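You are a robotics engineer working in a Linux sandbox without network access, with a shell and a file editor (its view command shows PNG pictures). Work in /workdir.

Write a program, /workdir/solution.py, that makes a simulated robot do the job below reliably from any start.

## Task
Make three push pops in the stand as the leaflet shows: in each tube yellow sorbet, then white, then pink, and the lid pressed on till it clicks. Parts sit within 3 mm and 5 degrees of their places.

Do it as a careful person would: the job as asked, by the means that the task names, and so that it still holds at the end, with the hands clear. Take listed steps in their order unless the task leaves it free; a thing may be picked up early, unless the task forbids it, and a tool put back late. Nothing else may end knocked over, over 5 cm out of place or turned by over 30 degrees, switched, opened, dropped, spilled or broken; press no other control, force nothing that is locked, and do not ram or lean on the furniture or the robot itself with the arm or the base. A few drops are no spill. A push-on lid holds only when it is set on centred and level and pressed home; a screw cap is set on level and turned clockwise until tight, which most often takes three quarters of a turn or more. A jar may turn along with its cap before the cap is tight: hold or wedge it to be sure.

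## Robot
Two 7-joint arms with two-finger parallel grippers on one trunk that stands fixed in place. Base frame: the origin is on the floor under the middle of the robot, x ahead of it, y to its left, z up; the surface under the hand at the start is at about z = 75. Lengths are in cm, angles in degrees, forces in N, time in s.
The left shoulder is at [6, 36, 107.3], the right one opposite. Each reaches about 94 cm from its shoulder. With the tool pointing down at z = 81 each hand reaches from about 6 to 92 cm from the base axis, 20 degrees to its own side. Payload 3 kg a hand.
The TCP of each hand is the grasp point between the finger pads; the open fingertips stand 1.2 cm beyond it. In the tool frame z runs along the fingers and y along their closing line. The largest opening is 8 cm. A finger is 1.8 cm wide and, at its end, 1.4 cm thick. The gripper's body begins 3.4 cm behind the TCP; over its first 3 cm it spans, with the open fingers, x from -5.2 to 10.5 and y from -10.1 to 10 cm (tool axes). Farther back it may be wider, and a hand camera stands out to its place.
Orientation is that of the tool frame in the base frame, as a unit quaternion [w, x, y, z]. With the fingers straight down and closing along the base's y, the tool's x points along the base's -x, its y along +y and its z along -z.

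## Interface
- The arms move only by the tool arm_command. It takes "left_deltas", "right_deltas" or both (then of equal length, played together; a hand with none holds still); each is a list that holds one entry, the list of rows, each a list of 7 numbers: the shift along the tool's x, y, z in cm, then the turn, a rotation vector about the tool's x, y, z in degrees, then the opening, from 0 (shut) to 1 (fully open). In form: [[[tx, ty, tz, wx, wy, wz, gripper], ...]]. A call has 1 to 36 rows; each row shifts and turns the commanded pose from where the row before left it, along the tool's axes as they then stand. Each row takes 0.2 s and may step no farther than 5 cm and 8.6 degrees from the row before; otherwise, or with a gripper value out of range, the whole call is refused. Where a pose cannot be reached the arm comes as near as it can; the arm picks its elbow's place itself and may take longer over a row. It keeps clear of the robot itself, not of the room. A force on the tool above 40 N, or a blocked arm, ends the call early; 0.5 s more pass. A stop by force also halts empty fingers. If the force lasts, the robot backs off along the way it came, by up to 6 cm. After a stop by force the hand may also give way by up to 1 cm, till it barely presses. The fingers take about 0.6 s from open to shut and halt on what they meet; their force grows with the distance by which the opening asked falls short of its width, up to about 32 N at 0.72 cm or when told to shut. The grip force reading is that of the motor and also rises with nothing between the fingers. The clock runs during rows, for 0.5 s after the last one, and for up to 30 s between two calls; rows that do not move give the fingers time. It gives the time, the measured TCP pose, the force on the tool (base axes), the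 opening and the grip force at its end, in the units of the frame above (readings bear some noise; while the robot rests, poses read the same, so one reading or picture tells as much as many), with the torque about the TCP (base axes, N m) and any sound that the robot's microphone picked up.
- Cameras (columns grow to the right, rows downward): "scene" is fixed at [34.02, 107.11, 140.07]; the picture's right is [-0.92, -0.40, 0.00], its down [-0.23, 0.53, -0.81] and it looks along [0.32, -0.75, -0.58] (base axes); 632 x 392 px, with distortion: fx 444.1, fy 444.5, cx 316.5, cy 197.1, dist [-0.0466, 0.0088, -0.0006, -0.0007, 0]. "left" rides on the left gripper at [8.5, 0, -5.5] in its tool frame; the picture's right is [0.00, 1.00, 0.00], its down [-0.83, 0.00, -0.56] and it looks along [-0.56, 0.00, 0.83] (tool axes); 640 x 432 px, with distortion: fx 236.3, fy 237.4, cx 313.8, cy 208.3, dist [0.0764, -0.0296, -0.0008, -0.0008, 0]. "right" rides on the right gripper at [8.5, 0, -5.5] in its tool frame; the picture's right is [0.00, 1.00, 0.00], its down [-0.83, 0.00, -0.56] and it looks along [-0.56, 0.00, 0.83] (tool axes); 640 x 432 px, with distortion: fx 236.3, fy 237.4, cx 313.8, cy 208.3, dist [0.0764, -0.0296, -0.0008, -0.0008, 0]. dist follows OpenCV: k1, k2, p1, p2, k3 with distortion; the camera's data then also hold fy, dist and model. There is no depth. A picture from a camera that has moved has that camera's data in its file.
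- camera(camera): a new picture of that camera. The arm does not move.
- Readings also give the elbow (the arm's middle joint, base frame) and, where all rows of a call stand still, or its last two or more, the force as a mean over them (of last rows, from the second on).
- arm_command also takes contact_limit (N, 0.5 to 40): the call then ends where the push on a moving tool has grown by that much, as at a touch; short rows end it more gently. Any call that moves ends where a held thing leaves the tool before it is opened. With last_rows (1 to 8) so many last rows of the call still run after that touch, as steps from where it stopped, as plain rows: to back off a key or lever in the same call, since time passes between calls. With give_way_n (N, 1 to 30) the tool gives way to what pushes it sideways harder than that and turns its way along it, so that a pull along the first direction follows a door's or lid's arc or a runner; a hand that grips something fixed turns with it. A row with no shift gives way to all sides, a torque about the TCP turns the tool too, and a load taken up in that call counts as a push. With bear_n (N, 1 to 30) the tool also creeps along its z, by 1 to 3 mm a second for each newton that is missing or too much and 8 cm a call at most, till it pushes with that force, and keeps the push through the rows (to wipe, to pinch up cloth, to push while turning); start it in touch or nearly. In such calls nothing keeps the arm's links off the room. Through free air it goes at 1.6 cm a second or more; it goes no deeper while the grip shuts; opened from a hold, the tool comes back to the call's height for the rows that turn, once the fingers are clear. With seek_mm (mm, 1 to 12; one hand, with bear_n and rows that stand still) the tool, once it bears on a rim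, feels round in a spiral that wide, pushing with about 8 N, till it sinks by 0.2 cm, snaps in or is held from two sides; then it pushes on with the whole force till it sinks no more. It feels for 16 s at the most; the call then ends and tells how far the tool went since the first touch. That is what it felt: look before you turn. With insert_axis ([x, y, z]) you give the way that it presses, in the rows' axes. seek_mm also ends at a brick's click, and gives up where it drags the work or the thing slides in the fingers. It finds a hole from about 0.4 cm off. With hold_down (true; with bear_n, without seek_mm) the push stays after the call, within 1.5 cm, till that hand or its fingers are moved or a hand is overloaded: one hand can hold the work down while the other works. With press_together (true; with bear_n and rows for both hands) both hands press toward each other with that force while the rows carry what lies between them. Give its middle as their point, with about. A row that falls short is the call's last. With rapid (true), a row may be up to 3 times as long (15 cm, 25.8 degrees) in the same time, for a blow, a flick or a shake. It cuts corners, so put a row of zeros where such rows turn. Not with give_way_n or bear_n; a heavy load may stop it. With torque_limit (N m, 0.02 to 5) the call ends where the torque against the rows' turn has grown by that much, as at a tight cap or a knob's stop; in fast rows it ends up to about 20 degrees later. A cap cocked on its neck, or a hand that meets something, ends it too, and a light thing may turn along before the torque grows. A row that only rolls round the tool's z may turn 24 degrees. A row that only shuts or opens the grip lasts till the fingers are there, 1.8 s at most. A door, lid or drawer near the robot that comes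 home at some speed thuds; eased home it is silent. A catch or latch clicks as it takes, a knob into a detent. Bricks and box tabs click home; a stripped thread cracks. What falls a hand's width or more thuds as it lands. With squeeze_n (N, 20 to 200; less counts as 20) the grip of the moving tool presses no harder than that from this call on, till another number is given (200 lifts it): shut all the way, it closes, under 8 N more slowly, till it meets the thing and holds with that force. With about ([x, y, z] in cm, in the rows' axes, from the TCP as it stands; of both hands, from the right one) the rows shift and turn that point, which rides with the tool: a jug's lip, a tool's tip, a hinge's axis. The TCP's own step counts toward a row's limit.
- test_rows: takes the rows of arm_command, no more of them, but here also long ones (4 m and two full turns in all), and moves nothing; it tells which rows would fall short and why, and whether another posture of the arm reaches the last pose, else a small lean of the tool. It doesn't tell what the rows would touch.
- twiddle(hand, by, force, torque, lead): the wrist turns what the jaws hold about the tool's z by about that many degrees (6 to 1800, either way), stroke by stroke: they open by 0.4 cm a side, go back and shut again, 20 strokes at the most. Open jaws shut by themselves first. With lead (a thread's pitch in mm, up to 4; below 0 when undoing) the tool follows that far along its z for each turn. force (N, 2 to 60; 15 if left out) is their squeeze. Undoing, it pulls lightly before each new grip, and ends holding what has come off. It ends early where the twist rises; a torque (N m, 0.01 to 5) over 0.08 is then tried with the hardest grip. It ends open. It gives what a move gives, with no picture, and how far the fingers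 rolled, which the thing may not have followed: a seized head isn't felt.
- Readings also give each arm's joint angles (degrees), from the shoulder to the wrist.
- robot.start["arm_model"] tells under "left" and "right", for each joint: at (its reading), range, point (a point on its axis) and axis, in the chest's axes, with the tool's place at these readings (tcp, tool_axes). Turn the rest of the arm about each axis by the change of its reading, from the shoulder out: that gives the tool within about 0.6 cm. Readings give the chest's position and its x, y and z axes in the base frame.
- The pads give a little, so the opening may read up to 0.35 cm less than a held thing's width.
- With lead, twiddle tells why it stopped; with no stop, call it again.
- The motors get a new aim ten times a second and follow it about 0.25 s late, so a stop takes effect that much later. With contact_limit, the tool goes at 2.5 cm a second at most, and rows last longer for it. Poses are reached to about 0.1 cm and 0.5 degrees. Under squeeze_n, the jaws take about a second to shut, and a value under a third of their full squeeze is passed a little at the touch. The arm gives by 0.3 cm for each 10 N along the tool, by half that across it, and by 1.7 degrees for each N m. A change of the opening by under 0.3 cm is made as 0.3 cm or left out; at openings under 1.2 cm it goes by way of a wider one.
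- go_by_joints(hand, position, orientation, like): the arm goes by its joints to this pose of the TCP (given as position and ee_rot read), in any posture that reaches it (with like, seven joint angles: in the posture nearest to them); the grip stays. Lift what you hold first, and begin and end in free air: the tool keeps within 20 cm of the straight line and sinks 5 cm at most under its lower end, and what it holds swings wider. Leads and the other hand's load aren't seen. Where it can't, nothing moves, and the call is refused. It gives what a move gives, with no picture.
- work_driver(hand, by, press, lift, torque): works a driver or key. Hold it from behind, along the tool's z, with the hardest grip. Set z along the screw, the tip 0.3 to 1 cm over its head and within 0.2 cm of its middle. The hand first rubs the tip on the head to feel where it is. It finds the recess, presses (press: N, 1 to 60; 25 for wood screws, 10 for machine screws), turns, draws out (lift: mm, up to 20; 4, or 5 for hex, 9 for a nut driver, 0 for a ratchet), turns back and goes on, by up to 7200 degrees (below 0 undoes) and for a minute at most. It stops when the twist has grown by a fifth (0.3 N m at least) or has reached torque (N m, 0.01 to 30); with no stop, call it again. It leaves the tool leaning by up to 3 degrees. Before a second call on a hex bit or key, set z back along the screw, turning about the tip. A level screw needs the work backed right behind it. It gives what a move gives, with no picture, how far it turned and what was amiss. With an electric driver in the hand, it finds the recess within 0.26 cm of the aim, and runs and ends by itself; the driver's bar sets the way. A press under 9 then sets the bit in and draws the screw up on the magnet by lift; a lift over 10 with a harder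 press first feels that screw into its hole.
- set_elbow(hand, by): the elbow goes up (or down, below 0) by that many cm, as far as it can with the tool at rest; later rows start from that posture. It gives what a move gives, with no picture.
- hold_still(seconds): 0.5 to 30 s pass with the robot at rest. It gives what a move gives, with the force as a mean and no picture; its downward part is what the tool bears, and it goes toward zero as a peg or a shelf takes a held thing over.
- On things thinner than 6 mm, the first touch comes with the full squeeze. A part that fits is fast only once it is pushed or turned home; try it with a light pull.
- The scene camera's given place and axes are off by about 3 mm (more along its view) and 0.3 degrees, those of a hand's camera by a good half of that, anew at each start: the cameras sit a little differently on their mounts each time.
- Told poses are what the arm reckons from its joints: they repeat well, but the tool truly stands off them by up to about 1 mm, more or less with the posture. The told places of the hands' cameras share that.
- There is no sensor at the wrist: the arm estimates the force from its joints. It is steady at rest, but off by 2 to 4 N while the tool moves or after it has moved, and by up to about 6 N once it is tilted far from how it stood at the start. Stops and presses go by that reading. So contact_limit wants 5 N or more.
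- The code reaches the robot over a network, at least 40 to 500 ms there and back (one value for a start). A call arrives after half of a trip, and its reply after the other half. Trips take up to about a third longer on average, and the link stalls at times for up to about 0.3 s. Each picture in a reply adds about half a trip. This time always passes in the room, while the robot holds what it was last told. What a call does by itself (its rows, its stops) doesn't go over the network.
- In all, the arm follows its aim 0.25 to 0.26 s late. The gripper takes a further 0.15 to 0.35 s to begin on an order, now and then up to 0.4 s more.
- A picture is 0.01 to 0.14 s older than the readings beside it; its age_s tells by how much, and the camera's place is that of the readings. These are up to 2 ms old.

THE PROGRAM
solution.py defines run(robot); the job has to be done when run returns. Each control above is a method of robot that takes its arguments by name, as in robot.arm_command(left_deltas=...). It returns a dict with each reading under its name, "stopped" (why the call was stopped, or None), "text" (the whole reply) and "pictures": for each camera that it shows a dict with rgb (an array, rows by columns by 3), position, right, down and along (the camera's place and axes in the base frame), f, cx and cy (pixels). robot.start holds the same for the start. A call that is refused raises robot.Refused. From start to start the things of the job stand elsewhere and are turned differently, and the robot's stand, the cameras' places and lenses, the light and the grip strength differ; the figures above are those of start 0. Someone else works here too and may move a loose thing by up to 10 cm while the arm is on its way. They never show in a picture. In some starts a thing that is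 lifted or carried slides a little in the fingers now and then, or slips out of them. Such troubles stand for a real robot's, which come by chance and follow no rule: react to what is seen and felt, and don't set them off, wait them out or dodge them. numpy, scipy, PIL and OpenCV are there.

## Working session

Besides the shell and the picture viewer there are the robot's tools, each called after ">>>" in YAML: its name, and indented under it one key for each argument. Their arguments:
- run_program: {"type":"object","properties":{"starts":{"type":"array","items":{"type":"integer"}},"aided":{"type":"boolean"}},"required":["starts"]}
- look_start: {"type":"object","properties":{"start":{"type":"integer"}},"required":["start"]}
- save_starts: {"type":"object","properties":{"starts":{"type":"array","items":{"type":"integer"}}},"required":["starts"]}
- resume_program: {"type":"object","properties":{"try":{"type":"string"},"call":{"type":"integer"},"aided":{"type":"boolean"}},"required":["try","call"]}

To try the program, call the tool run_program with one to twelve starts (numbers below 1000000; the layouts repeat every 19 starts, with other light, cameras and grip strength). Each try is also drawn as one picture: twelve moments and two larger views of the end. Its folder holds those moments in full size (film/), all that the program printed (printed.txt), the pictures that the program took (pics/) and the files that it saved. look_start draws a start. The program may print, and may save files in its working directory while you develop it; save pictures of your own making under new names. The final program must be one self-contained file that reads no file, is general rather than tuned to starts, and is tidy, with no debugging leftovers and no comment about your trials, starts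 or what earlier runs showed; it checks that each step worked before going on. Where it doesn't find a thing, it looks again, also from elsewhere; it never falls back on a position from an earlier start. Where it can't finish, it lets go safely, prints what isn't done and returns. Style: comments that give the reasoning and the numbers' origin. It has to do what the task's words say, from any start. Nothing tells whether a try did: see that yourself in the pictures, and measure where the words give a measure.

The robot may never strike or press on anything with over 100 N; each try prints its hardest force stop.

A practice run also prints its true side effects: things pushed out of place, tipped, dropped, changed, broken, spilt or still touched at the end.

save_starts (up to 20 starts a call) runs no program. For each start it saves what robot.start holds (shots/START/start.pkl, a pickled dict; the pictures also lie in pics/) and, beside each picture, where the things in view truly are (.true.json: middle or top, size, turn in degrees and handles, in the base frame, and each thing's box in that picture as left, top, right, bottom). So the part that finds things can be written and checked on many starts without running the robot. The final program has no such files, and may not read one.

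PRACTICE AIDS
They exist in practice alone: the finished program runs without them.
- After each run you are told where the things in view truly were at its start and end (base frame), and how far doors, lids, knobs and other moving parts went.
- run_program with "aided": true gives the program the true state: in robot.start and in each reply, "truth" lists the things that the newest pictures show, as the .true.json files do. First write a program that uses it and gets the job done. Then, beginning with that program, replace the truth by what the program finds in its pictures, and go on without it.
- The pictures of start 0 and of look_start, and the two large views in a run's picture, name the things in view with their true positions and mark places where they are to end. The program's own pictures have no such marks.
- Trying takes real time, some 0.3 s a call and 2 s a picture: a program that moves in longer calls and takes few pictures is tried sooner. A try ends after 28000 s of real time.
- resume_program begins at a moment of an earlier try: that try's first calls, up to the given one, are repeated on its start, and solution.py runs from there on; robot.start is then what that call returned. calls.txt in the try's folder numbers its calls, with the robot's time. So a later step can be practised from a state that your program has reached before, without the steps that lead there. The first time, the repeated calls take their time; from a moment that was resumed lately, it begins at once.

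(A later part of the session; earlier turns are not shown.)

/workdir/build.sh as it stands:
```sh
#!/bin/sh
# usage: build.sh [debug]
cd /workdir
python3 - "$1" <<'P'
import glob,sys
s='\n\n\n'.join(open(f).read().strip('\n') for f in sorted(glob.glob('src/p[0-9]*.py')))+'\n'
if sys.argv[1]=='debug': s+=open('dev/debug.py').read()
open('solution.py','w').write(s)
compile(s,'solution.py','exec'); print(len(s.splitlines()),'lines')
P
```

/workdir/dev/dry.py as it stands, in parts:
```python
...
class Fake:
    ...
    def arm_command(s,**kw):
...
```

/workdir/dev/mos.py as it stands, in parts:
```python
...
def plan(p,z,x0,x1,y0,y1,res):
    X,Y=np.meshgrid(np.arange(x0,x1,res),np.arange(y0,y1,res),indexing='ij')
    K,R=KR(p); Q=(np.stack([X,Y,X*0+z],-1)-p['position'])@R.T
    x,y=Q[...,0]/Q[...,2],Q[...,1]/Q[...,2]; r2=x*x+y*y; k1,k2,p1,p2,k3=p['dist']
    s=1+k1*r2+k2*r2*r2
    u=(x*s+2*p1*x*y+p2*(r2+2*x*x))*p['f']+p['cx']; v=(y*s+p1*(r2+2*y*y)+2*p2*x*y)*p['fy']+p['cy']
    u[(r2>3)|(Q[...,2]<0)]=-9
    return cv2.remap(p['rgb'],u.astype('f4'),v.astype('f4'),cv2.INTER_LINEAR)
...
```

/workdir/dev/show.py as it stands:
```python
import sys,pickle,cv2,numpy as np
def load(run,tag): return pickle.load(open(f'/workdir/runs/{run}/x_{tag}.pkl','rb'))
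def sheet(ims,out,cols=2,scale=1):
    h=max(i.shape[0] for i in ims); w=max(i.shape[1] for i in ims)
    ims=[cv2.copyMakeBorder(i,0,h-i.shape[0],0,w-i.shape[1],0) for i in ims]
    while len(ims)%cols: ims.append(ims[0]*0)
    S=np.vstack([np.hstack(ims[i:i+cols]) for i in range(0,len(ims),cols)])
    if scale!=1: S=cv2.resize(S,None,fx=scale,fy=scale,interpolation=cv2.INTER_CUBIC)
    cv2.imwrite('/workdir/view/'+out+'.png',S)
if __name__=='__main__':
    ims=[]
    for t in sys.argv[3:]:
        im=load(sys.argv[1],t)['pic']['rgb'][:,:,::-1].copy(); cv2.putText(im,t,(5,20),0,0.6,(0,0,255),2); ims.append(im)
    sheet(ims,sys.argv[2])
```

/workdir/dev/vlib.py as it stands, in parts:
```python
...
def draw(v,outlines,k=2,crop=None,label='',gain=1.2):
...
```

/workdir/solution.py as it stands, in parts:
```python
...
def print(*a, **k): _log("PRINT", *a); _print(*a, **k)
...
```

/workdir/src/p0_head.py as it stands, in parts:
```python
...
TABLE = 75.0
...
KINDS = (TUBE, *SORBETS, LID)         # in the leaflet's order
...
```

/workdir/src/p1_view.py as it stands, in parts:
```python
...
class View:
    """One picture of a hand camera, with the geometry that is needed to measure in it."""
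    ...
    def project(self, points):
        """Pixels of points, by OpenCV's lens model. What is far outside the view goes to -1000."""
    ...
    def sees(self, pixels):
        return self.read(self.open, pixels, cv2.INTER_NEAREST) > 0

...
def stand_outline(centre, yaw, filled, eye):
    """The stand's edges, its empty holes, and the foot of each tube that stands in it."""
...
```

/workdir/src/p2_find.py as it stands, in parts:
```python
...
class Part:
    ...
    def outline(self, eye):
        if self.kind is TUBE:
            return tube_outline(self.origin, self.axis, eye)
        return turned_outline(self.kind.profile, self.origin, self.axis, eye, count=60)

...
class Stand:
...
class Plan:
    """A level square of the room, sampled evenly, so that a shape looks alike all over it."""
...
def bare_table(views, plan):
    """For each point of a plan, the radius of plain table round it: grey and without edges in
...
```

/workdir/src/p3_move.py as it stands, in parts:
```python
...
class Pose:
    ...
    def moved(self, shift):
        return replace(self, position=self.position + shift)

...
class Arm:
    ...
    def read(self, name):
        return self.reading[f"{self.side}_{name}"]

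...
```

>>> run_program:
  starts: [0,1]
  aided: true

```text
start 0: the program ran to its end; ended at 435 s after 300 calls; force stops 0; side effects: none; picture: runs/016_start0/film.png
truly, at the start (base frame, cm): push pop stand middle [58.9, 37.0, 78.9], turned 53.0 degrees; push pop tube middle [72.1, 70.2, 78.0], turned -90.0 degrees; passion fruit sorbet round middle [59.9, 10.7, 76.5], turned -67.0 degrees; coconut sorbet round middle [66.3, 13.4, 76.5], turned -67.0 degrees; raspberry sorbet round middle [72.8, 16.1, 76.5], turned -67.0 degrees; push pop tube middle [72.1, 63.0, 78.0], turned -90.0 degrees; passion fruit sorbet round middle [62.6, 4.3, 76.5], turned -67.0 degrees; coconut sorbet round middle [69.0, 7.0, 76.5], turned -67.0 degrees; raspberry sorbet round middle [75.5, 9.7, 76.5], turned -67.0 degrees; push pop tube middle [72.1, 55.8, 78.0], turned -90.0 degrees; passion fruit sorbet round middle [65.2, -2.2, 76.5], turned -67.0 degrees; coconut sorbet round middle [71.7, 0.5, 76.5], turned -67.0 degrees; raspberry sorbet round middle [78.2, 3.2, 76.5], turned -67.0 degrees; push pop lid middle [85.2, 61.9, 75.7], turned -67.0 degrees; push pop lid middle [50.0, 58.2, 75.7], turned 122.0 degrees; push pop lid middle [77.2, 41.9, 75.7], turned 82.0 degrees
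truly, at the end (base frame, cm): push pop stand middle [58.7, 36.9, 78.9], turned 53.0 degrees; push pop tube middle [61.0, 66.7, 77.4], turned -1.0 degrees; passion fruit sorbet round middle [59.9, 10.7, 76.5], turned -67.0 degrees; coconut sorbet round middle [66.3, 13.4, 76.5], turned -67.0 degrees; raspberry sorbet round middle [72.8, 16.1, 76.5], turned -67.0 degrees; push pop tube middle [58.7, 36.8, 83.1], turned -153.0 degrees; passion fruit sorbet round middle [62.6, 4.3, 76.5], turned -67.0 degrees; coconut sorbet round middle [69.0, 7.0, 76.5], turned -67.0 degrees; raspberry sorbet round middle [75.5, 9.7, 76.5], turned -67.0 degrees; push pop tube middle [54.1, 30.9, 83.1], turned -117.0 degrees; passion fruit sorbet round middle [65.2, -2.2, 76.5], turned -67.0 degrees; coconut sorbet round middle [71.7, 0.5, 76.5], turned -67.0 degrees; raspberry sorbet round middle [78.2, 3.2, 76.5], turned -67.0 degrees; push pop lid middle [85.2, 61.9, 75.7], turned -67.0 degrees; push pop lid middle [50.0, 58.2, 75.7], turned 122.0 degrees; push pop lid middle [77.2, 41.9, 75.7], turned 82.0 degrees
tube for place 1: the tube is not in the fingers
tube for place 2: the tube is not in the fingers
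tube for place 2: the stick missed its hole
tube for place 2: the stick missed its hole
tube for place 2: the stand is not where it was
tube for place 3: the tube is not in the fingers
tube for place 3: the stand is not in sight
tube for place 3: the left arm has no clear way
tube for place 3: the right arm has no clear way
tube for place 3: the stand is not in sight
tube for place 3: the left arm has no clear way
Not done: the tube could not be put in place 3
cpu 80 pics 81

start 1: the program ran to its end; ended at 153 s after 118 calls; force stops 0; side effects: pops tube2 is still touched; picture: runs/016_start1/film.png
truly, at the start (base frame, cm): push pop stand middle [55.5, 27.2, 78.9], turned -107.0 degrees; push pop tube middle [60.6, 61.6, 78.0], turned -83.0 degrees; passion fruit sorbet round middle [53.4, 3.5, 76.5], turned -120.0 degrees; coconut sorbet round middle [59.4, -0.1, 76.5], turned -120.0 degrees; raspberry sorbet round middle [65.5, -3.6, 76.5], turned -120.0 degrees; push pop tube middle [61.5, 54.4, 78.0], turned -83.0 degrees; passion fruit sorbet round middle [49.9, -2.6, 76.5], turned -120.0 degrees; coconut sorbet round middle [55.9, -6.1, 76.5], turned -120.0 degrees; raspberry sorbet round middle [61.9, -9.6, 76.5], turned -120.0 degrees; push pop tube middle [62.5, 47.3, 78.0], turned -83.0 degrees; passion fruit sorbet round middle [46.3, -8.6, 76.5], turned -120.0 degrees; coconut sorbet round middle [52.4, -12.1, 76.5], turned -120.0 degrees; raspberry sorbet round middle [58.4, -15.7, 76.5], turned -120.0 degrees; push pop lid middle [76.4, 38.8, 75.7], turned 4.0 degrees; push pop lid middle [69.8, 26.6, 75.7], turned -114.0 degrees; push pop lid middle [73.8, 16.1, 75.7], turned 109.0 degrees
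truly, at the end (base frame, cm): push pop stand middle [55.3, 25.8, 78.9], turned -99.0 degrees; push pop tube middle [60.6, 61.6, 78.0], turned -83.0 degrees; passion fruit sorbet round middle [53.4, 3.5, 76.5], turned -120.0 degrees; coconut sorbet round middle [59.4, -0.1, 76.5], turned -120.0 degrees; raspberry sorbet round middle [65.5, -3.6, 76.5], turned -120.0 degrees; push pop tube middle [39.9, 36.1, 103.5], turned -83.0 degrees; passion fruit sorbet round middle [49.9, -2.6, 76.5], turned -120.0 degrees; coconut sorbet round middle [55.9, -6.1, 76.5], turned -120.0 degrees; raspberry sorbet round middle [61.9, -9.6, 76.5], turned -120.0 degrees; push pop tube middle [54.2, 18.3, 83.1], turned -87.0 degrees; passion fruit sorbet round middle [46.3, -8.6, 76.5], turned -120.0 degrees; coconut sorbet round middle [52.4, -12.1, 76.5], turned -120.0 degrees; raspberry sorbet round middle [58.4, -15.7, 76.5], turned -120.0 degrees; push pop lid middle [76.4, 38.8, 75.7], turned 4.0 degrees; push pop lid middle [69.8, 26.6, 75.7], turned -114.0 degrees; push pop lid middle [73.8, 16.1, 75.7], turned 109.0 degrees
tube for place 1: the left arm stopped: it fell short
tube for place 1: the stand is not where it was
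tube for place 1: the stand is not where it was
tube for place 1: the stand is not where it was
tube for place 1: the stand is not where it was
tube for place 1: the stand is not where it was
Not done: the tube could not be put in place 1
cpu 38 pics 32
```

```bash
cd /workdir && cut -c1-175 runs/016_start1/log.txt | sed 's/np.float64//g' | head -90
```

```text
   5.2 LOOK 0 survey<make_pops<run [ 47.94  66.07 105.93] yaw 0 lean -10
   7.1 LOOK 1 survey<make_pops<run [ 67.94  66.04 106.07] yaw 0 lean -10
   9.9 LOOK 2 survey<make_pops<run [ 67.98  34.02 106.04] yaw 0 lean -10
  12.6 LOOK 3 survey<make_pops<run [ 67.99   2.09 105.94] yaw 0 lean -10
  14.6 LOOK 4 survey<make_pops<run [ 48.03   2.02 105.9 ] yaw -0 lean -10
  17.3 LOOK 5 survey<make_pops<run [ 47.93  34.06 105.99] yaw 0 lean -10
  17.3    stand [55.45 27.05] 72.4 s 0.91 ('err', array([-0.05, -0.15]))
  17.3    stand [57.73 34.18] 72.3 s 0.63 ('err', array([2.23, 6.98]))
  17.3    stand [53.19 19.88] 72.5 s 0.57 ('err', array([-2.31, -7.32]))
  19.9 LOOK 6 calibrate<survey<make_pops [55.4  27.11 96.82] yaw -10 lean 0
  22.7 LOOK 7 calibrate<survey<make_pops [55.41 27.06 96.77] yaw -75 lean 0
  27.3 LOOK 8 calibrate<survey<make_pops [55.41 27.12 96.76] yaw 55 lean 0
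  27.3 SURVEY Stand(centre=array([55.48, 27.14, 82.8 ]), yaw=(72.52793774713777), support=1.0) Leaflet(foot=array([82.45, 27.55, 75.  ]), yaw=(-4.0)) mount
  27.3      tube [60.27 61.48 77.88] s 0.80
  27.3      tube [61.42 54.53 77.68] s 0.78
  27.3      tube [61.67 46.9  77.66] s 0.75
  27.3      yellow sorbet [53.37  3.42 75.39] s 0.92
  27.3      yellow sorbet [46.18 -8.75 75.33] s 0.86
  27.3      yellow sorbet [49.73 -2.71 75.35] s 0.74
  27.3      white sorbet [59.29 -0.31 75.22] s 0.99
  27.3      white sorbet [55.8  -6.22 75.36] s 0.87
  27.3      white sorbet [ 52.24 -12.25  75.41] s 0.85
  27.3      pink sorbet [ 58.34 -15.83  75.48] s 0.95
  27.3      pink sorbet [65.35 -3.7  75.41] s 0.92
  27.3      pink sorbet [61.8  -9.75 75.39] s 0.84
  27.3      lid [73.69 16.12 74.94] s 0.92
  27.3      lid [69.85 26.58 74.92] s 0.91
  27.3      lid [76.38 38.77 74.95] s 0.91
  27.3 === ADD tube 0
  38.1   play set_opening<take<fetch 1 [55.41, 27.12, 96.76] F [0.4, 0.3, -1.9] w 5.79 0.0  
  40.5 LOOK 9 sight<take<fetch [65.32 47.4  85.28] yaw 7 lean 0
  40.5    sight tube [62.17 47.17 78.04] d [0.51 0.27 0.38] s 0.72 err [-0.03 -0.09  0.04] tilt 90
  43.3 LOOK 10 sight<take<fetch [65.84 47.68 82.37] yaw 8 lean 0
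  43.3    sight tube [62.17 47.14 78.1 ] d [-0.01 -0.03  0.06] s 0.66 err [-0.04 -0.12  0.1 ] tilt 90
  46.5   play go<take<fetch 1 [65.82, 47.65, 82.45] F [0.0, 0.4, -0.5] w 5.79 0.2  
  48.6   play feel<take<fetch 8 [65.87, 47.67, 78.63] F [0.1, 1.0, 0.4] w 5.79 0.0  
  50.3   play set_opening<close_on<take 1 [65.86, 47.68, 78.62] F [0.1, 0.9, 0.7] w 4.65 33.0  
  51.9 LOOK 11 take<fetch<add [65.84 47.61 85.6 ] yaw 8 lean 0
  51.9    held tube [3.78 0.04 0.48] ax 90.2 d [ 0.04  0.04 -0.03] s 0.69 err [-0.01 -0.12  0.12] tilt 90
  56.5 LOOK 12 regrasp_tube<fetch<add [48.97 71.4  84.83] yaw 40 lean 0
  56.5    held tube [3.76 0.01 0.46] ax 90.1 d [-0.02 -0.03 -0.02] s 0.75 err [-0.   -0.09  0.17] tilt 90
  60.7   play feel<lower_load<regrasp_tube 5 [48.92, 71.37, 77.99] F [0.3, 0.7, 1.1] w 4.65 32.7 stopped in row 5 (left hand): the force on the tool changed  
  61.9   play set_opening<let_go<regrasp_tube 1 [48.92, 71.36, 77.99] F [0.2, 1.0, 0.4] w 5.76 0.0  
  65.9   play set_opening<close_on<regrasp_tube 1 [50.34, 72.61, 77.43] F [-1.1, 2.3, 0.2] w 4.71 33.3  
  67.6 LOOK 13 regrasp_tube<fetch<add [50.27 72.56 89.47] yaw 40 lean -48
  67.6    held tube [ 3.74 -0.01  4.19] ax 42.7 d [-0.   -0.01 -0.03] s 0.58 err [ 0.07 -0.02  0.04] tilt 90
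  72.1 LOOK 14 sight_stand<put_tube<add [ 52.94  20.14 100.36] yaw -17 lean 43
  72.1    held tube [ 3.72 -0.09  4.16] ax 42.5 d [-0.02 -0.08 -0.02] s 0.66 err [-0.08 -0.08  0.08] tilt 1
  72.1    stand [55.41 27.09] 72.6 s 0.90 ('err', array([-0.09, -0.11]))
  73.7 LOOK 15 sight_stand<put_tube<add [53.01 20.11 96.29] yaw -17 lean 43
  73.7    held tube [ 3.73 -0.03  4.16] ax 42.4 d [ 0.01  0.07 -0.  ] s 0.72 err [-0.1  -0.05  0.01] tilt 1
  73.7    stand [55.45 27.15] 72.6 s 0.95 ('err', array([-0.05, -0.05]))
  78.2   play feel<put_tube<add 16 [53.13, 20.01, 90.19] F [0.6, 0.2, -0.6] w 4.71 32.6  
  79.4   play set_opening<let_go<put_tube 1 [53.13, 20.01, 90.19] F [0.5, 0.2, -0.5] w 5.79 0.0  
  80.8 PRINT tube for place 1: the left arm stopped: it fell short
  81.9   play set_opening<recover<add 1 [53.14, 20.02, 97.23] F [1.0, 2.1, -0.1] w 8.01 0.0  
  84.9 LOOK 16 survey<fetch<add [ 51.84  56.99 106.  ] yaw -20 lean -10
  86.9 LOOK 17 survey<fetch<add [ 71.84  57.06 106.05] yaw -20 lean -10
  89.6 LOOK 18 survey<fetch<add [ 71.96  25.04 105.98] yaw -20 lean -10
  92.1 LOOK 19 survey<fetch<add [ 65.32  -2.63 105.97] yaw -20 lean -10
  93.7 LOOK 20 survey<fetch<add [ 52.    -6.9  105.92] yaw -20 lean -10
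  96.4 LOOK 21 survey<fetch<add [ 51.89  24.95 105.97] yaw -20 lean -10
  96.4    stand [55.49 27.16] 72.6 s 0.77 ('err', array([-0.01, -0.04]))
  96.4    stand [17.5 37.5] 53.0 s 0.00 ('err', array([-38. ,  10.3]))
  96.4    stand [17.  62.5] 53.0 s 0.00 ('err', array([-38.5,  35.3]))
  96.4 SURVEY Stand(centre=array([55.49, 27.16, 82.8 ]), yaw=(72.60917746248514), support=0.7735892609781831) Leaflet(foot=array([82.49, 27.66, 75.  ]), yaw=np.float
  96.4      tube [60.42 61.47 77.76] s 0.79
  96.4      tube [61.32 54.56 77.84] s 0.77
  96.4      tube [55.01 60.75 77.77] s 0.61
  96.4      yellow sorbet [49.77 -2.71 75.31] s 0.99
  96.4      yellow sorbet [46.19 -8.82 75.27] s 0.97
  96.4      yellow sorbet [53.37  3.36 75.37] s 0.96
  96.4      white sorbet [59.31 -0.24 75.25] s 0.99
  96.4      white sorbet [55.76 -6.31 75.22] s 0.81
  96.4      white sorbet [ 52.28 -12.3   75.38] s 0.81
  96.4      pink sorbet [ 58.29 -15.86  75.37] s 0.92
  96.4      pink sorbet [65.36 -3.74 75.35] s 0.82
  96.4      pink sorbet [61.81 -9.81 75.33] s 0.82
  96.4      lid [73.75 16.12 74.94] s 0.93
  96.4      lid [69.8  26.57 74.95] s 0.92
  96.4      lid [76.34 38.8  74.96] s 0.91
 108.2   play set_opening<take<fetch 1 [51.9, 25.03, 105.94] F [-0.4, 0.6, -1.2] w 5.79 0.0  
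 111.4 LOOK 22 sight<take<fetch [64.95 55.03 85.32] yaw 8 lean 0
 111.4    sight tube [61.43 54.29 77.64] d [ 0.11 -0.27 -0.2 ] s 0.59 err [ 0.13 -0.07 -0.36] tilt 90
 114.3 LOOK 23 sight<take<fetch [65.05 54.81 81.99] yaw 7 lean 0
 114.3    sight tube [61.29 54.37 77.94] d [-0.14  0.08  0.3 ] s 0.63 err [-0.01  0.01 -0.06] tilt 90
 117.5   play go<take<fetch 1 [64.88, 54.99, 81.96] F [0.4, 0.4, -0.9] w 5.79 0.1  
 119.7   play feel<take<fetch 8 [64.9, 54.94, 78.38] F [0.3, 2.3, -0.6] w 5.79 0.0  
 121.3   play set_opening<close_on<take 1 [64.9, 54.94, 78.4] F [0.2, 2.4, -0.9] w 4.68 33.0  
 123.0 LOOK 24 take<fetch<add [64.9  54.94 85.35] yaw 8 lean 0
```

```bash
cd /workdir && cut -c1-150 runs/016_start0/log.txt | sed 's/np.float64//g; s/<fetch<add//; s/<make_pops//' | grep -v "sorbet\|lid\|LOOK.*survey\|set_opening<take\|play go" | sed -n 5,95p
```

```text
  36.2      tube [71.9  70.11 77.94] s 0.81
  36.2      tube [71.97 55.65 77.85] s 0.80
  36.2      tube [71.91 63.12 77.76] s 0.79
  36.2 === ADD tube 0
  50.3 LOOK 9 sight<take<fetch [75.72 55.52 85.42] yaw -0 lean 0
  50.3    sight tube [71.91 55.76 77.81] d [-0.06  0.11 -0.05] s 0.68 err [ 0.11 -0.04 -0.19] tilt 90
  53.7 LOOK 10 sight<take<fetch [75.65 55.62 82.19] yaw -0 lean 0
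  53.7    sight tube [71.92 55.78 77.85] d [0.01 0.02 0.04] s 0.63 err [ 0.12 -0.02 -0.15] tilt 90
  59.7   play feel<take<fetch 8 [75.68, 55.66, 78.42] F [-0.4, 0.2, 0.7] w 5.79 0.0  
  61.1   play set_opening<close_on<take 1 [75.67, 55.66, 78.43] F [0.0, 0.1, -1.1] w 4.68 31.8  
  62.8 LOOK 11 take [75.63 55.68 85.34] yaw -0 lean 0
  62.8    held tube [3.86 0.02 0.29] ax 89.2 d [ 0.11  0.02 -0.29] s 0.70 err [0.07 0.03 0.15] tilt 89
  66.6 LOOK 12 regrasp_tube [49.03 71.4  84.63] yaw 40 lean -1
  66.6    held tube [3.84 0.05 0.31] ax 89.2 d [-0.01  0.02  0.02] s 0.71 err [ 0.06 -0.02  0.16] tilt 90
  70.6   play feel<lower_load<regrasp_tube 5 [49.06, 71.36, 77.76] F [0.9, -0.4, 1.1] w 4.68 32.0 stopped in row 5 (left hand): the force on the tool 
  72.0   play set_opening<let_go<regrasp_tube 1 [49.06, 71.36, 77.76] F [0.8, -0.4, 0.9] w 5.76 0.0  
  76.2   play set_opening<close_on<regrasp_tube 1 [50.26, 72.58, 77.44] F [1.1, 1.7, -1.4] w 4.71 31.8  
  78.3 LOOK 13 regrasp_tube [50.19 72.52 89.42] yaw 40 lean -48
  78.3    held tube [ 3.66 -0.04  4.21] ax 41.6 d [ 0.   -0.04  0.03] s 0.28 err [ 0.05  0.03 -0.07] tilt 89
  78.3 PRINT tube for place 1: the tube is not in the fingers
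  81.7   play set_opening<recover<add 1 [50.25, 72.54, 93.39] F [-0.2, 1.7, -1.3] w 8.01 0.0  
 101.7    stand [58.85 36.92] 52.6 s 0.87 ('err', array([-0.05, -0.08]))
 101.7    stand [63.4  42.87] 52.6 s 0.64 ('err', array([4.5 , 5.87]))
 101.7    stand [54.29 30.95] 52.6 s 0.59 ('err', array([-4.61, -6.05]))
 101.7 SURVEY Stand(centre=array([58.85, 36.92, 82.8 ]), yaw=(52.58952554143048), support=0.8731169365194987) Leaflet(foot=array([87.85, 31.
 101.7      tube [71.85 70.18 77.95] s 0.84
 101.7      tube [71.88 62.97 77.77] s 0.73
 101.7      tube [48.51 71.05 77.37] s 0.73
 120.0 LOOK 20 sight<take<fetch [51.08 73.55 84.94] yaw 40 lean 0
 120.0    sight tube [48.51 71.05 77.52] d [ 0.   -0.    0.15] s 0.70 err [ 0.04 -0.06  0.12] tilt 90
 122.6 LOOK 21 sight<take<fetch [51.08 73.5  81.9 ] yaw 40 lean 0
 122.6    sight tube [48.51 71.07 77.55] d [0.   0.02 0.02] s 0.69 err [ 0.04 -0.04  0.15] tilt 90
 128.0   play feel<take<fetch 8 [51.14, 73.55, 77.98] F [1.0, -0.5, 0.9] w 5.79 0.1  
 129.9   play set_opening<close_on<take 1 [51.13, 73.54, 78.03] F [0.7, -0.4, 0.6] w 4.65 32.2  
 131.6 LOOK 22 take [51.08 73.56 85.04] yaw 40 lean 0
 131.6    held tube [ 3.63 -0.01  0.84] ax 86.6 d [ 0.03 -0.01  0.36] s 0.71 err [ 0.06 -0.02  0.11] tilt 86
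 135.5 LOOK 23 regrasp_tube [40.99 45.48 84.97] yaw 70 lean -3
 135.5    held tube [ 3.64 -0.05  0.81] ax 86.6 d [ 0.01 -0.03 -0.02] s 0.59 err [ 0.08 -0.02  0.18] tilt 90
 139.5   play feel<lower_load<regrasp_tube 5 [41.04, 45.57, 78.1] F [-0.3, -1.4, 0.1] w 4.65 31.3 stopped in row 5 (left hand): the force on the tool 
 140.9   play set_opening<let_go<regrasp_tube 1 [41.04, 45.56, 78.1] F [-0.2, -1.4, 0.3] w 5.76 0.0  
 144.8   play set_opening<close_on<regrasp_tube 1 [41.92, 47.31, 77.44] F [-0.6, -0.2, 0.1] w 4.71 32.1  
 146.8 LOOK 24 regrasp_tube [41.84 47.22 89.42] yaw 70 lean -48
 146.8    held tube [3.76 0.11 4.23] ax 42.1 d [0.03 0.11 0.03] s 0.50 err [-0.    0.02  0.05] tilt 89
 152.9 LOOK 25 sight_stand<put_tube<add [ 54.25  30.89 100.24] yaw -37 lean 42
 152.9    held tube [3.72 0.08 4.24] ax 41.9 d [-0.05 -0.03  0.01] s 0.60 err [0.07 0.05 0.1 ] tilt 1
 152.9    stand [58.93 36.96] 52.6 s 0.91 ('err', array([ 0.03, -0.04]))
 155.0 LOOK 26 sight_stand<put_tube<add [54.22 30.97 96.22] yaw -37 lean 42
 155.0    held tube [3.76 0.14 4.27] ax 41.7 d [0.04 0.07 0.03] s 0.62 err [0.07 0.09 0.04] tilt 1
 155.0    stand [58.9  36.97] 52.6 s 0.97 ('err', array([-0.  , -0.03]))
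 161.0   play feel<put_tube<add 16 [54.21, 30.95, 88.55] F [1.5, -3.3, 0.8] w 4.71 31.5 stopped in row 16 (left hand): the force on the tool changed 
 162.2   play set_opening<let_go<put_tube 1 [54.2, 30.95, 88.55] F [1.2, -2.7, 0.4] w 5.79 0.0  
 163.7 LOOK 27 sight_stand<check_pop<add [54.23 31.02 95.47] yaw -37 lean 42
 163.7    stand [58.85 36.97] 52.5 s 0.91 ('err', array([-0.05, -0.03]))
 163.7 === ADD tube 1
 168.7 LOOK 28 sight<take<fetch [75.64 62.84 85.21] yaw -0 lean 0
 168.7    sight tube [71.92 63.   77.95] d [0.05 0.03 0.18] s 0.70 err [ 0.12  0.   -0.05] tilt 90
 172.0 LOOK 29 sight<take<fetch [75.75 62.88 82.28] yaw 0 lean 0
 172.0    sight tube [71.91 62.99 77.96] d [-0.01 -0.01  0.01] s 0.62 err [ 0.11 -0.01 -0.04] tilt 90
 178.7   play feel<take<fetch 8 [75.71, 62.87, 78.45] F [0.8, -0.1, 0.2] w 5.79 0.1  
 180.9   play set_opening<close_on<take 1 [75.71, 62.88, 78.45] F [0.8, 0.1, 0.2] w 4.68 32.5  
 182.7 LOOK 30 take [75.71 62.83 85.4 ] yaw -0 lean 0
 182.7    held tube [3.76 0.06 0.56] ax 88.8 d [-0.04  0.06  0.05] s 0.63 err [ 0.15  0.02 -0.02] tilt 90
 190.2 LOOK 31 regrasp_tube [41.9  17.99 84.9 ] yaw -54 lean -1
 190.2    held tube [3.74 0.12 0.55] ax 88.6 d [-0.02  0.06 -0.01] s 0.53 err [ 0.17 -0.05 -0.06] tilt 91
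 194.7   play feel<lower_load<regrasp_tube 5 [41.92, 17.99, 77.87] F [-1.6, -1.4, 2.5] w 4.68 32.3 stopped in row 5 (left hand): the force on the tool
 195.9   play set_opening<let_go<regrasp_tube 1 [41.92, 17.99, 77.86] F [-1.5, -1.7, 2.4] w 5.76 0.1  
 199.9   play set_opening<close_on<regrasp_tube 1 [43.29, 16.52, 77.42] F [-0.5, 0.9, -0.1] w 4.71 31.6  
 202.0 LOOK 32 regrasp_tube [43.22 16.44 89.44] yaw -54 lean -48
 202.0    held tube [ 3.97 -0.03  4.34] ax 41.9 d [ 0.18 -0.03  0.02] s 0.45 err [ 0.02 -0.16  0.1 ] tilt 90
 202.0 PRINT tube for place 2: the tube is not in the fingers
 205.4   play set_opening<recover<add 1 [43.24, 16.44, 93.37] F [-0.6, 1.3, -2.0] w 8.01 0.1  
 225.1    stand [58.9  36.88] 52.3 s 0.88 ('err', array([ 0.  , -0.12]))
 225.1    stand [59.43 37.65] 52.6 s 0.52 ('err', array([0.53, 0.65]))
 225.1    stand [27.29  0.16] 108.3 s 0.14 ('err', array([-31.61, -36.84]))
 225.1 SURVEY Stand(centre=array([58.9 , 36.88, 82.8 ]), yaw=(52.30864766007657), support=0.884110194220153) Leaflet(foot=array([87.4 , 29.8
 225.1      tube [72.07 70.37 77.82] s 0.78
 225.1      tube [41.68 18.6  77.34] s 0.74
 241.0 LOOK 39 sight<take<fetch [43.7  15.51 84.75] yaw -55 lean 0
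 241.0    sight tube [41.68 18.67 77.47] d [-0.    0.07  0.14] s 0.73 err [0.05 0.02 0.07] tilt 90
 243.8 LOOK 40 sight<take<fetch [43.79 15.68 81.78] yaw -55 lean 0
 243.8    sight tube [41.71 18.65 77.6 ] d [ 0.03 -0.02  0.13] s 0.66 err [0.09 0.   0.2 ] tilt 90
 249.3   play feel<take<fetch 8 [43.8, 15.59, 78.07] F [0.1, -0.9, 1.4] w 5.79 0.0  
 251.1   play set_opening<close_on<take 1 [43.8, 15.6, 78.09] F [0.0, -0.9, 1.3] w 4.65 31.8  
 252.8 LOOK 41 take [43.78 15.55 85.02] yaw -55 lean 0
 252.8    held tube [3.75 0.05 0.52] ax 90.1 d [0.06 0.05 0.  ] s 0.56 err [ 0.02 -0.    0.22] tilt 90
 256.1 LOOK 42 regrasp_tube [46.56 -1.07 84.74] yaw -14 lean 0
 256.1    held tube [3.72 0.   0.58] ax 90.1 d [-0.03 -0.05  0.06] s 0.63 err [ 0.05 -0.01  0.16] tilt 89
 260.1   play feel<lower_load<regrasp_tube 5 [46.57, -0.97, 78.11] F [0.0, -1.7, -0.3] w 4.65 31.6 stopped in row 5 (left hand): the force on the tool
 261.2   play set_opening<let_go<regrasp_tube 1 [46.57, -0.96, 78.11] F [-0.1, -1.3, -0.4] w 5.76 0.1  
 265.4   play set_opening<close_on<regrasp_tube 1 [48.4, -1.34, 77.4] F [-1.9, 1.6, -1.5] w 4.71 32.5  
 267.3 LOOK 43 regrasp_tube [48.41 -1.38 89.43] yaw -14 lean -48
```

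```bash
cd /workdir && cut -c1-150 runs/016_start0/log.txt | sed 's/np.float64//g; s/<fetch<add//; s/<make_pops//' | grep -v "sorbet\|lid\|LOOK.*survey\|set_opening<take\|play go" | sed -n 96,135p; cat > dev/rv.py <<'E'
from vlib import *
from PIL import Image
class Run:
    def __init__(s,name):
        s.dir='/workdir/runs/'+name; s.V=pickle.load(open(s.dir+'/views.pkl','rb'))
        s.files=[f for f in sorted(glob.glob(s.dir+'/pics/*.png')) if not f.split('/')[-1].startswith('000_')]
    def view(s,i):
        d=s.V[i]; pic=dict(d['pic'],rgb=np.array(Image.open(s.files[i]).convert('RGB')))
        v=View(pic,d['tcp'],d['axes'],d['opening'],d['mount']); v.d=d; v.truth=d['truth']
        K={k.name:k for k in KINDS}; v.load=d['load'] and Part(K[d['load'][0]],*d['load'][1:]); v.stand=d['stand'] and Stand(*d['stand']); v.filled=[bool(p) for p in d['pops']]
        return v
if __name__=='__main__':
    ims=[]
    for a in sys.argv[1:]:
        if '_start' in a: r=Run(a); continue
        v=r.view(int(a)); o=[]
        if v.load: o.append(v.load.moved(v.tcp,v.tool_axes).outline(v.eye))
        if v.stand: o.append(stand_outline(v.stand.centre,v.stand.yaw,v.filled,v.eye))
        ims.append(draw(v,o,1,None,a+' '+v.d['who'][:24]))
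    sheet(ims,'a',cols=min(3,len(ims)) if len(ims)!=4 else 2)
E
sed -n 50,62p runs/016_start1/calls.txt
```

```text
 267.3    held tube [ 3.62 -0.02  4.17] ax 41.6 d [-0.06 -0.02 -0.03] s 0.65 err [ 0.04 -0.03 -0.05] tilt 90
 274.4 LOOK 44 sight_stand<put_tube<add [ 58.76  37.01 100.15] yaw -53 lean 42
 274.4    held tube [ 3.69 -0.02  4.18] ax 41.4 d [ 0.07 -0.    0.  ] s 0.74 err [ 0.04 -0.02  0.08] tilt 0
 274.4    stand [58.64 36.6 ] 52.5 s 0.85 ('err', array([-0.26, -0.4 ]))
 276.4 LOOK 45 sight_stand<put_tube<add [58.61 36.66 96.21] yaw -53 lean 41
 276.4    held tube [ 3.69 -0.03  4.18] ax 41.3 d [-0.   -0.    0.01] s 0.70 err [-0.02  0.03  0.03] tilt 0
 276.4    stand [58.81 36.78] 52.6 s 0.55 ('err', array([-0.09, -0.22]))
 281.5   play feel<put_tube<add 16 [58.83, 36.87, 90.65] F [0.2, 0.5, -1.4] w 4.71 32.2 stopped in row 12 (left hand): the force on the tool changed 
 283.1 PRINT tube for place 2: the stick missed its hole
 285.7 LOOK 46 sight_stand<put_tube<add [ 58.8   36.77 100.21] yaw -52 lean 41
 285.7    held tube [ 3.71 -0.03  4.21] ax 41.3 d [ 0.02 -0.    0.03] s 0.72 err [-0.04 -0.06 -0.  ] tilt 0
 285.7    stand [58.54 36.54] 52.6 s 0.80 ('err', array([-0.16, -0.36]))
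 287.8 LOOK 47 sight_stand<put_tube<add [58.49 36.5  96.19] yaw -52 lean 41
 287.8    held tube [3.7  0.01 4.18] ax 41.4 d [-0.01  0.04 -0.03] s 0.76 err [-0.02  0.    0.  ] tilt 0
 287.8    stand [58.69 36.71] 52.7 s 0.57 ('err', array([-0.01, -0.19]))
 290.9   play feel<put_tube<add 16 [58.63, 36.56, 95.23] F [1.6, -3.1, 0.7] w 4.71 31.8 stopped in row 3 (left hand): the force on the tool changed  
 291.8 PRINT tube for place 2: the stick missed its hole
 294.5 LOOK 48 sight_stand<put_tube<add [ 58.67  36.74 100.14] yaw -52 lean 41
 294.5    held tube [3.69 0.03 4.18] ax 41.5 d [-0.01  0.02 -0.  ] s 0.71 err [ 0.08 -0.06  0.06] tilt 0
 294.5    stand [58.56 36.52] 52.5 s 0.80 ('err', array([-0.14, -0.38]))
 296.5 LOOK 49 sight_stand<put_tube<add [58.52 36.54 96.12] yaw -52 lean 41
 296.5    held tube [3.72 0.04 4.2 ] ax 41.4 d [0.04 0.02 0.02] s 0.75 err [ 0.02 -0.04  0.01] tilt 0
 296.5    stand [58.59 36.62] 52.5 s 0.43 ('err', array([-0.11, -0.28]))
 296.5 PRINT tube for place 2: the stand is not where it was
 299.9 LOOK 50 sight_stand<put_tube<add [ 58.49  36.62 100.17] yaw -52 lean 41
 299.9    held tube [3.69 0.03 4.16] ax 41.5 d [-0.03 -0.01 -0.04] s 0.73 err [-0.    0.04  0.01] tilt 0
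 299.9    stand [58.54 36.54] 52.6 s 0.85 ('err', array([-0.16, -0.36]))
 301.9 LOOK 51 sight_stand<put_tube<add [58.51 36.56 96.16] yaw -52 lean 42
 301.9    held tube [3.72 0.04 4.17] ax 41.6 d [0.02 0.   0.01] s 0.73 err [ 0.01 -0.01  0.08] tilt 0
 301.9    stand [58.72 36.73] 52.7 s 0.56 ('err', array([ 0.02, -0.17]))
 307.8   play feel<put_tube<add 16 [58.72, 36.81, 88.42] F [0.3, -2.1, 2.4] w 4.71 31.8 stopped in row 16 (left hand): the force on the tool changed 
 309.2   play set_opening<let_go<put_tube 1 [58.72, 36.81, 88.42] F [-0.1, -2.3, 1.3] w 5.79 0.2  
 310.7 LOOK 52 sight_stand<check_pop<add [58.69 36.83 95.39] yaw -52 lean 41
 310.7    stand [58.78 36.77] 52.7 s 0.60 ('err', array([ 0.08, -0.13]))
 310.7 === ADD tube 2
 314.9 LOOK 53 sight<take<fetch [75.71 70.44 85.33] yaw 1 lean 0
 314.9    sight tube [71.87 70.19 78.04] d [-0.2  -0.18  0.23] s 0.71 err [ 0.07 -0.01  0.04] tilt 90
 318.4 LOOK 54 sight<take<fetch [75.53 70.13 82.37] yaw -0 lean 0
 318.4    sight tube [71.9  70.16 78.  ] d [ 0.03 -0.02 -0.04] s 0.65 err [ 0.1  -0.04  0.  ] tilt 90
 323.9   play feel<take<fetch 8 [75.58, 70.14, 78.36] F [-1.9, -1.5, 0.4] w 5.79 0.0  
50 67.6 s arm_command
51 67.7 s camera
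52 68.2 s test_rows
53 72.1 s arm_command
54 72.2 s camera
55 73.7 s arm_command
56 73.7 s camera
57 75.1 s arm_command
58 78.2 s arm_command
59 79.4 s arm_command
60 80.8 s arm_command
61 81.9 s arm_command
62 82.0 s test_rows
```

```bash
cd /workdir/dev && python3 rv.py 016_start0 13 26 44 45 49 52
```

```text
(no output)
```

View /workdir/view/a.png

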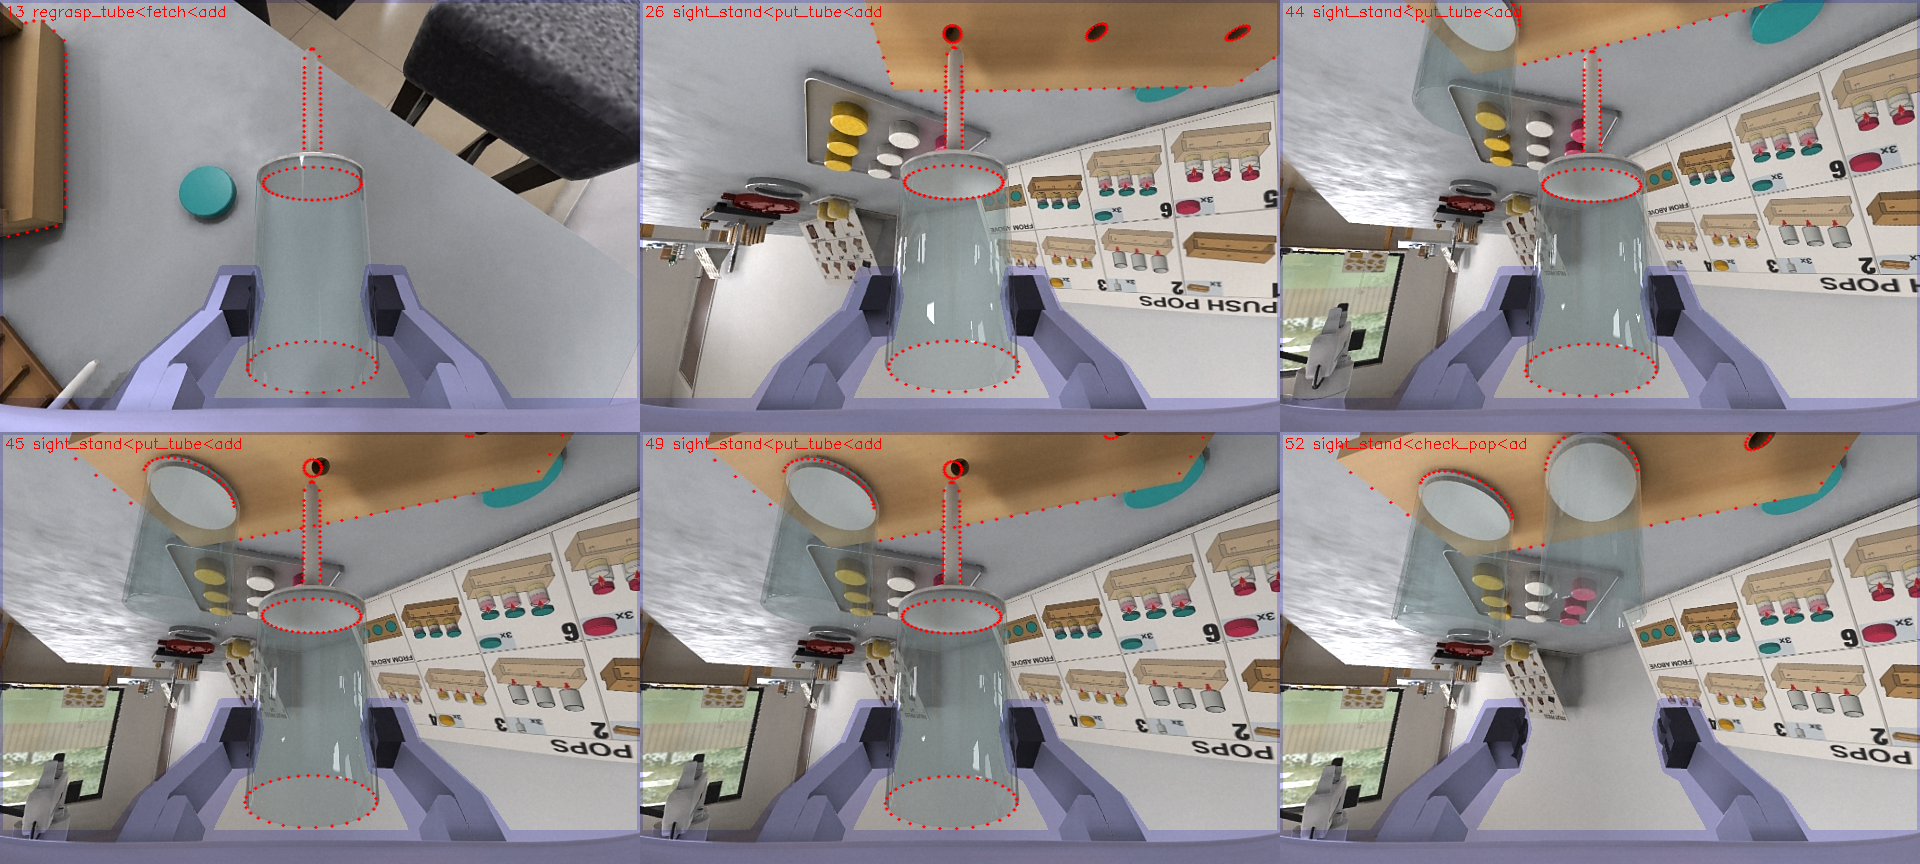

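```bash
cd /workdir && ./build.sh && cat >> solution.py <<'E'

def run(robot):
    import pickle
    s=robot.start
    p=np.array(s['left_position']); q=s['left_ee_rot']; R=Rotation.from_quat([*q[1:],q[0]]).as_matrix()
    row=[*(np.array([0,0,-.475])@R),0,0,0,0]
    r=robot.arm_command(left_deltas=[[[float(v) for v in row]]*16],contact_limit=6)
    print(p,r['stopped'],'|',[l[:200] for l in r['text'].split('\n') if not l.startswith(('right','chest','left_joint','left_elbow','left_mom','left_ee'))])
E
```

```text
1311 lines
```

>>> resume_program:
  try: "016_start1"
  call: 57
  aided: true

```text
start 1: the program ran to its end; ended at 78 s after 1 calls; force stops 0; side effects: pops tube3 is still touched; picture: runs/017_start1/film.png
truly, at the start (base frame, cm): push pop stand middle [55.5, 27.2, 78.9], turned -107.0 degrees; push pop tube middle [60.6, 61.6, 78.0], turned -83.0 degrees; passion fruit sorbet round middle [53.4, 3.5, 76.5], turned -120.0 degrees; coconut sorbet round middle [59.4, -0.1, 76.5], turned -120.0 degrees; raspberry sorbet round middle [65.5, -3.6, 76.5], turned -120.0 degrees; push pop tube middle [61.5, 54.4, 78.0], turned -83.0 degrees; passion fruit sorbet round middle [49.9, -2.6, 76.5], turned -120.0 degrees; coconut sorbet round middle [55.9, -6.1, 76.5], turned -120.0 degrees; raspberry sorbet round middle [61.9, -9.6, 76.5], turned -120.0 degrees; push pop tube middle [62.5, 47.3, 78.0], turned -83.0 degrees; passion fruit sorbet round middle [46.3, -8.6, 76.5], turned -120.0 degrees; coconut sorbet round middle [52.4, -12.1, 76.5], turned -120.0 degrees; raspberry sorbet round middle [58.4, -15.7, 76.5], turned -120.0 degrees; push pop lid middle [76.4, 38.8, 75.7], turned 4.0 degrees; push pop lid middle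 [69.8, 26.6, 75.7], turned -114.0 degrees; push pop lid middle [73.8, 16.1, 75.7], turned 109.0 degrees
truly, at the end (base frame, cm): push pop stand middle [55.5, 27.2, 78.9], turned -107.0 degrees; push pop tube middle [60.6, 61.6, 78.0], turned -83.0 degrees; passion fruit sorbet round middle [53.4, 3.5, 76.5], turned -120.0 degrees; coconut sorbet round middle [59.4, -0.1, 76.5], turned -120.0 degrees; raspberry sorbet round middle [65.5, -3.6, 76.5], turned -120.0 degrees; push pop tube middle [61.6, 54.4, 78.0], turned -83.0 degrees; passion fruit sorbet round middle [49.9, -2.6, 76.5], turned -120.0 degrees; coconut sorbet round middle [55.9, -6.1, 76.5], turned -120.0 degrees; raspberry sorbet round middle [61.9, -9.6, 76.5], turned -120.0 degrees; push pop tube middle [53.2, 20.0, 84.9], turned -96.0 degrees; passion fruit sorbet round middle [46.3, -8.6, 76.5], turned -120.0 degrees; coconut sorbet round middle [52.4, -12.1, 76.5], turned -120.0 degrees; raspberry sorbet round middle [58.4, -15.7, 76.5], turned -120.0 degrees; push pop lid middle [76.4, 38.8, 75.7], turned 4.0 degrees; push pop lid middle [69.8, 26.6, 75.7], turned -114.0 degrees; push pop lid middle [73.8, 16.1, 75.7], turned 109.0 degrees
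[53.   20.1  95.78] None | ['time: 78.2', 'left_position: [53.13, 20.02, 90.17]', 'left_ft_force: [0.6, 0.2, -0.6]', 'left_gripper_width: 4.71', 'left_grip_force: 32.8', 'left hand out of reach, approached as far as the arm can: row 13 (row 13: joint 6 at its end (1 is at the shoulder); short by 0.7 cm and 1.0 degrees)', "left joints allow a turn about the tool's z of: [220.0, -120.0]"]
```

```bash
cd /workdir && cut -c1-130 runs/016_start0/log.txt | sed 's/np.float64//g; s/<fetch<add//; s/<make_pops//' | sed -n '/LOOK 55/,$p' | grep -v "sorbet\|lid\|set_opening<take\|play go" | head -24; cd dev; cat > h1.py <<'E'
from rv import *
ims=[]
for n in ('016_start0','016_start1'):
    r=Run(n); V=[r.view(i) for i in range(6)]; plan=Plan([58,36],60,TABLE,.5)
    B=bare_table(V,plan); top=[v.read(v.rgb,v.project(plan.points))*v.sees(v.project(plan.points))[...,None] for v in V]
    w=[v.sees(v.project(plan.points))/np.linalg.norm(plan.points-v.eye,axis=-1)**8 for v in V]; k=np.argmax(w,0)
    im=np.take_along_axis(np.array(top),k[None,...,None],0)[0][...,::-1].copy()
    im2=im.copy(); im2[B>0]=im2[B>0]*[.7,1,.7]; im2[B>5]=im2[B>5]*[.5,1,.5]
    ims+=[cv2.resize(np.clip(i,0,255).astype(np.uint8)[::-1,::-1],None,fx=2,fy=2) for i in (im,im2)]
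sheet(ims,'a',cols=4)
E
python3 h1.py
```

```text
 327.5 LOOK 55 take [75.56 70.13 85.34] yaw 0 lean 0
 327.5    held tube [ 3.69 -0.    0.2 ] ax 90.2 d [ 0.01 -0.   -0.15] s 0.73 err [0.07 0.03 0.14] tilt 90
 332.1 LOOK 56 regrasp_tube [61.07 69.64 84.41] yaw 89 lean 0
 332.1    held tube [3.78 0.01 0.2 ] ax 90.7 d [0.09 0.02 0.  ] s 0.45 err [-0.05 -0.04  0.22] tilt 90
 332.1 PRINT tube for place 3: the tube is not in the fingers
 335.7   play set_opening<recover<add 1 [61.03, 69.65, 88.44] F [1.8, -0.8, -1.3] w 7.98 0.1  thud
 339.6 LOOK 57 survey [ 48.    66.   105.89] yaw 0 lean -10
 342.1 LOOK 58 survey [ 67.91  66.05 105.94] yaw 0 lean -10
 345.5 LOOK 59 survey [ 67.99  34.09 105.99] yaw 0 lean -10
 345.5   cannot choose<start<survey<fetch Pose(position=array([ 67.99,   2.  , 106.  ]), yaw=(0.0), lean=-10.0, roll=0.0
 348.9 LOOK 60 survey [ 64.5    3.95 106.08] yaw -0 lean -10
 351.4 LOOK 61 survey [ 47.94   2.08 106.04] yaw -0 lean -10
 354.8 LOOK 62 survey [ 47.98  34.09 106.04] yaw 0 lean -10
 354.8    stand [15.99 56.  ] 103.0 s 0.00 ('err', array([-42.71,  19.1 ]))
 354.8    stand [28.81 49.25] 81.1 s 0.07 ('err', array([-29.89,  12.35]))
 354.8    stand [22.99 79.  ] 78.0 s 0.00 ('err', array([-35.71,  42.1 ]))
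 354.8 PRINT tube for place 3: the stand is not in sight
 357.9 LOOK 63 survey [ 52.01  57.05 105.97] yaw -20 lean -10
 360.6 LOOK 64 survey [ 71.93  57.01 105.97] yaw -20 lean -10
 363.9 LOOK 65 survey [ 71.94  25.04 106.01] yaw -20 lean -10
 363.9   cannot choose<start<survey<fetch Pose(position=array([ 65.29,  -2.63, 106.  ]), yaw=(-20.0), lean=-10.0, roll=0
 363.9   cannot choose<start<survey<fetch Pose(position=array([ 61.94,  -0.45, 106.  ]), yaw=(-20.0), lean=-10.0, roll=0
 363.9 PRINT tube for place 3: the left arm has no clear way
 369.1 LOOK 66 survey [ 43.88  75.02 105.86] yaw 20 lean -10
```

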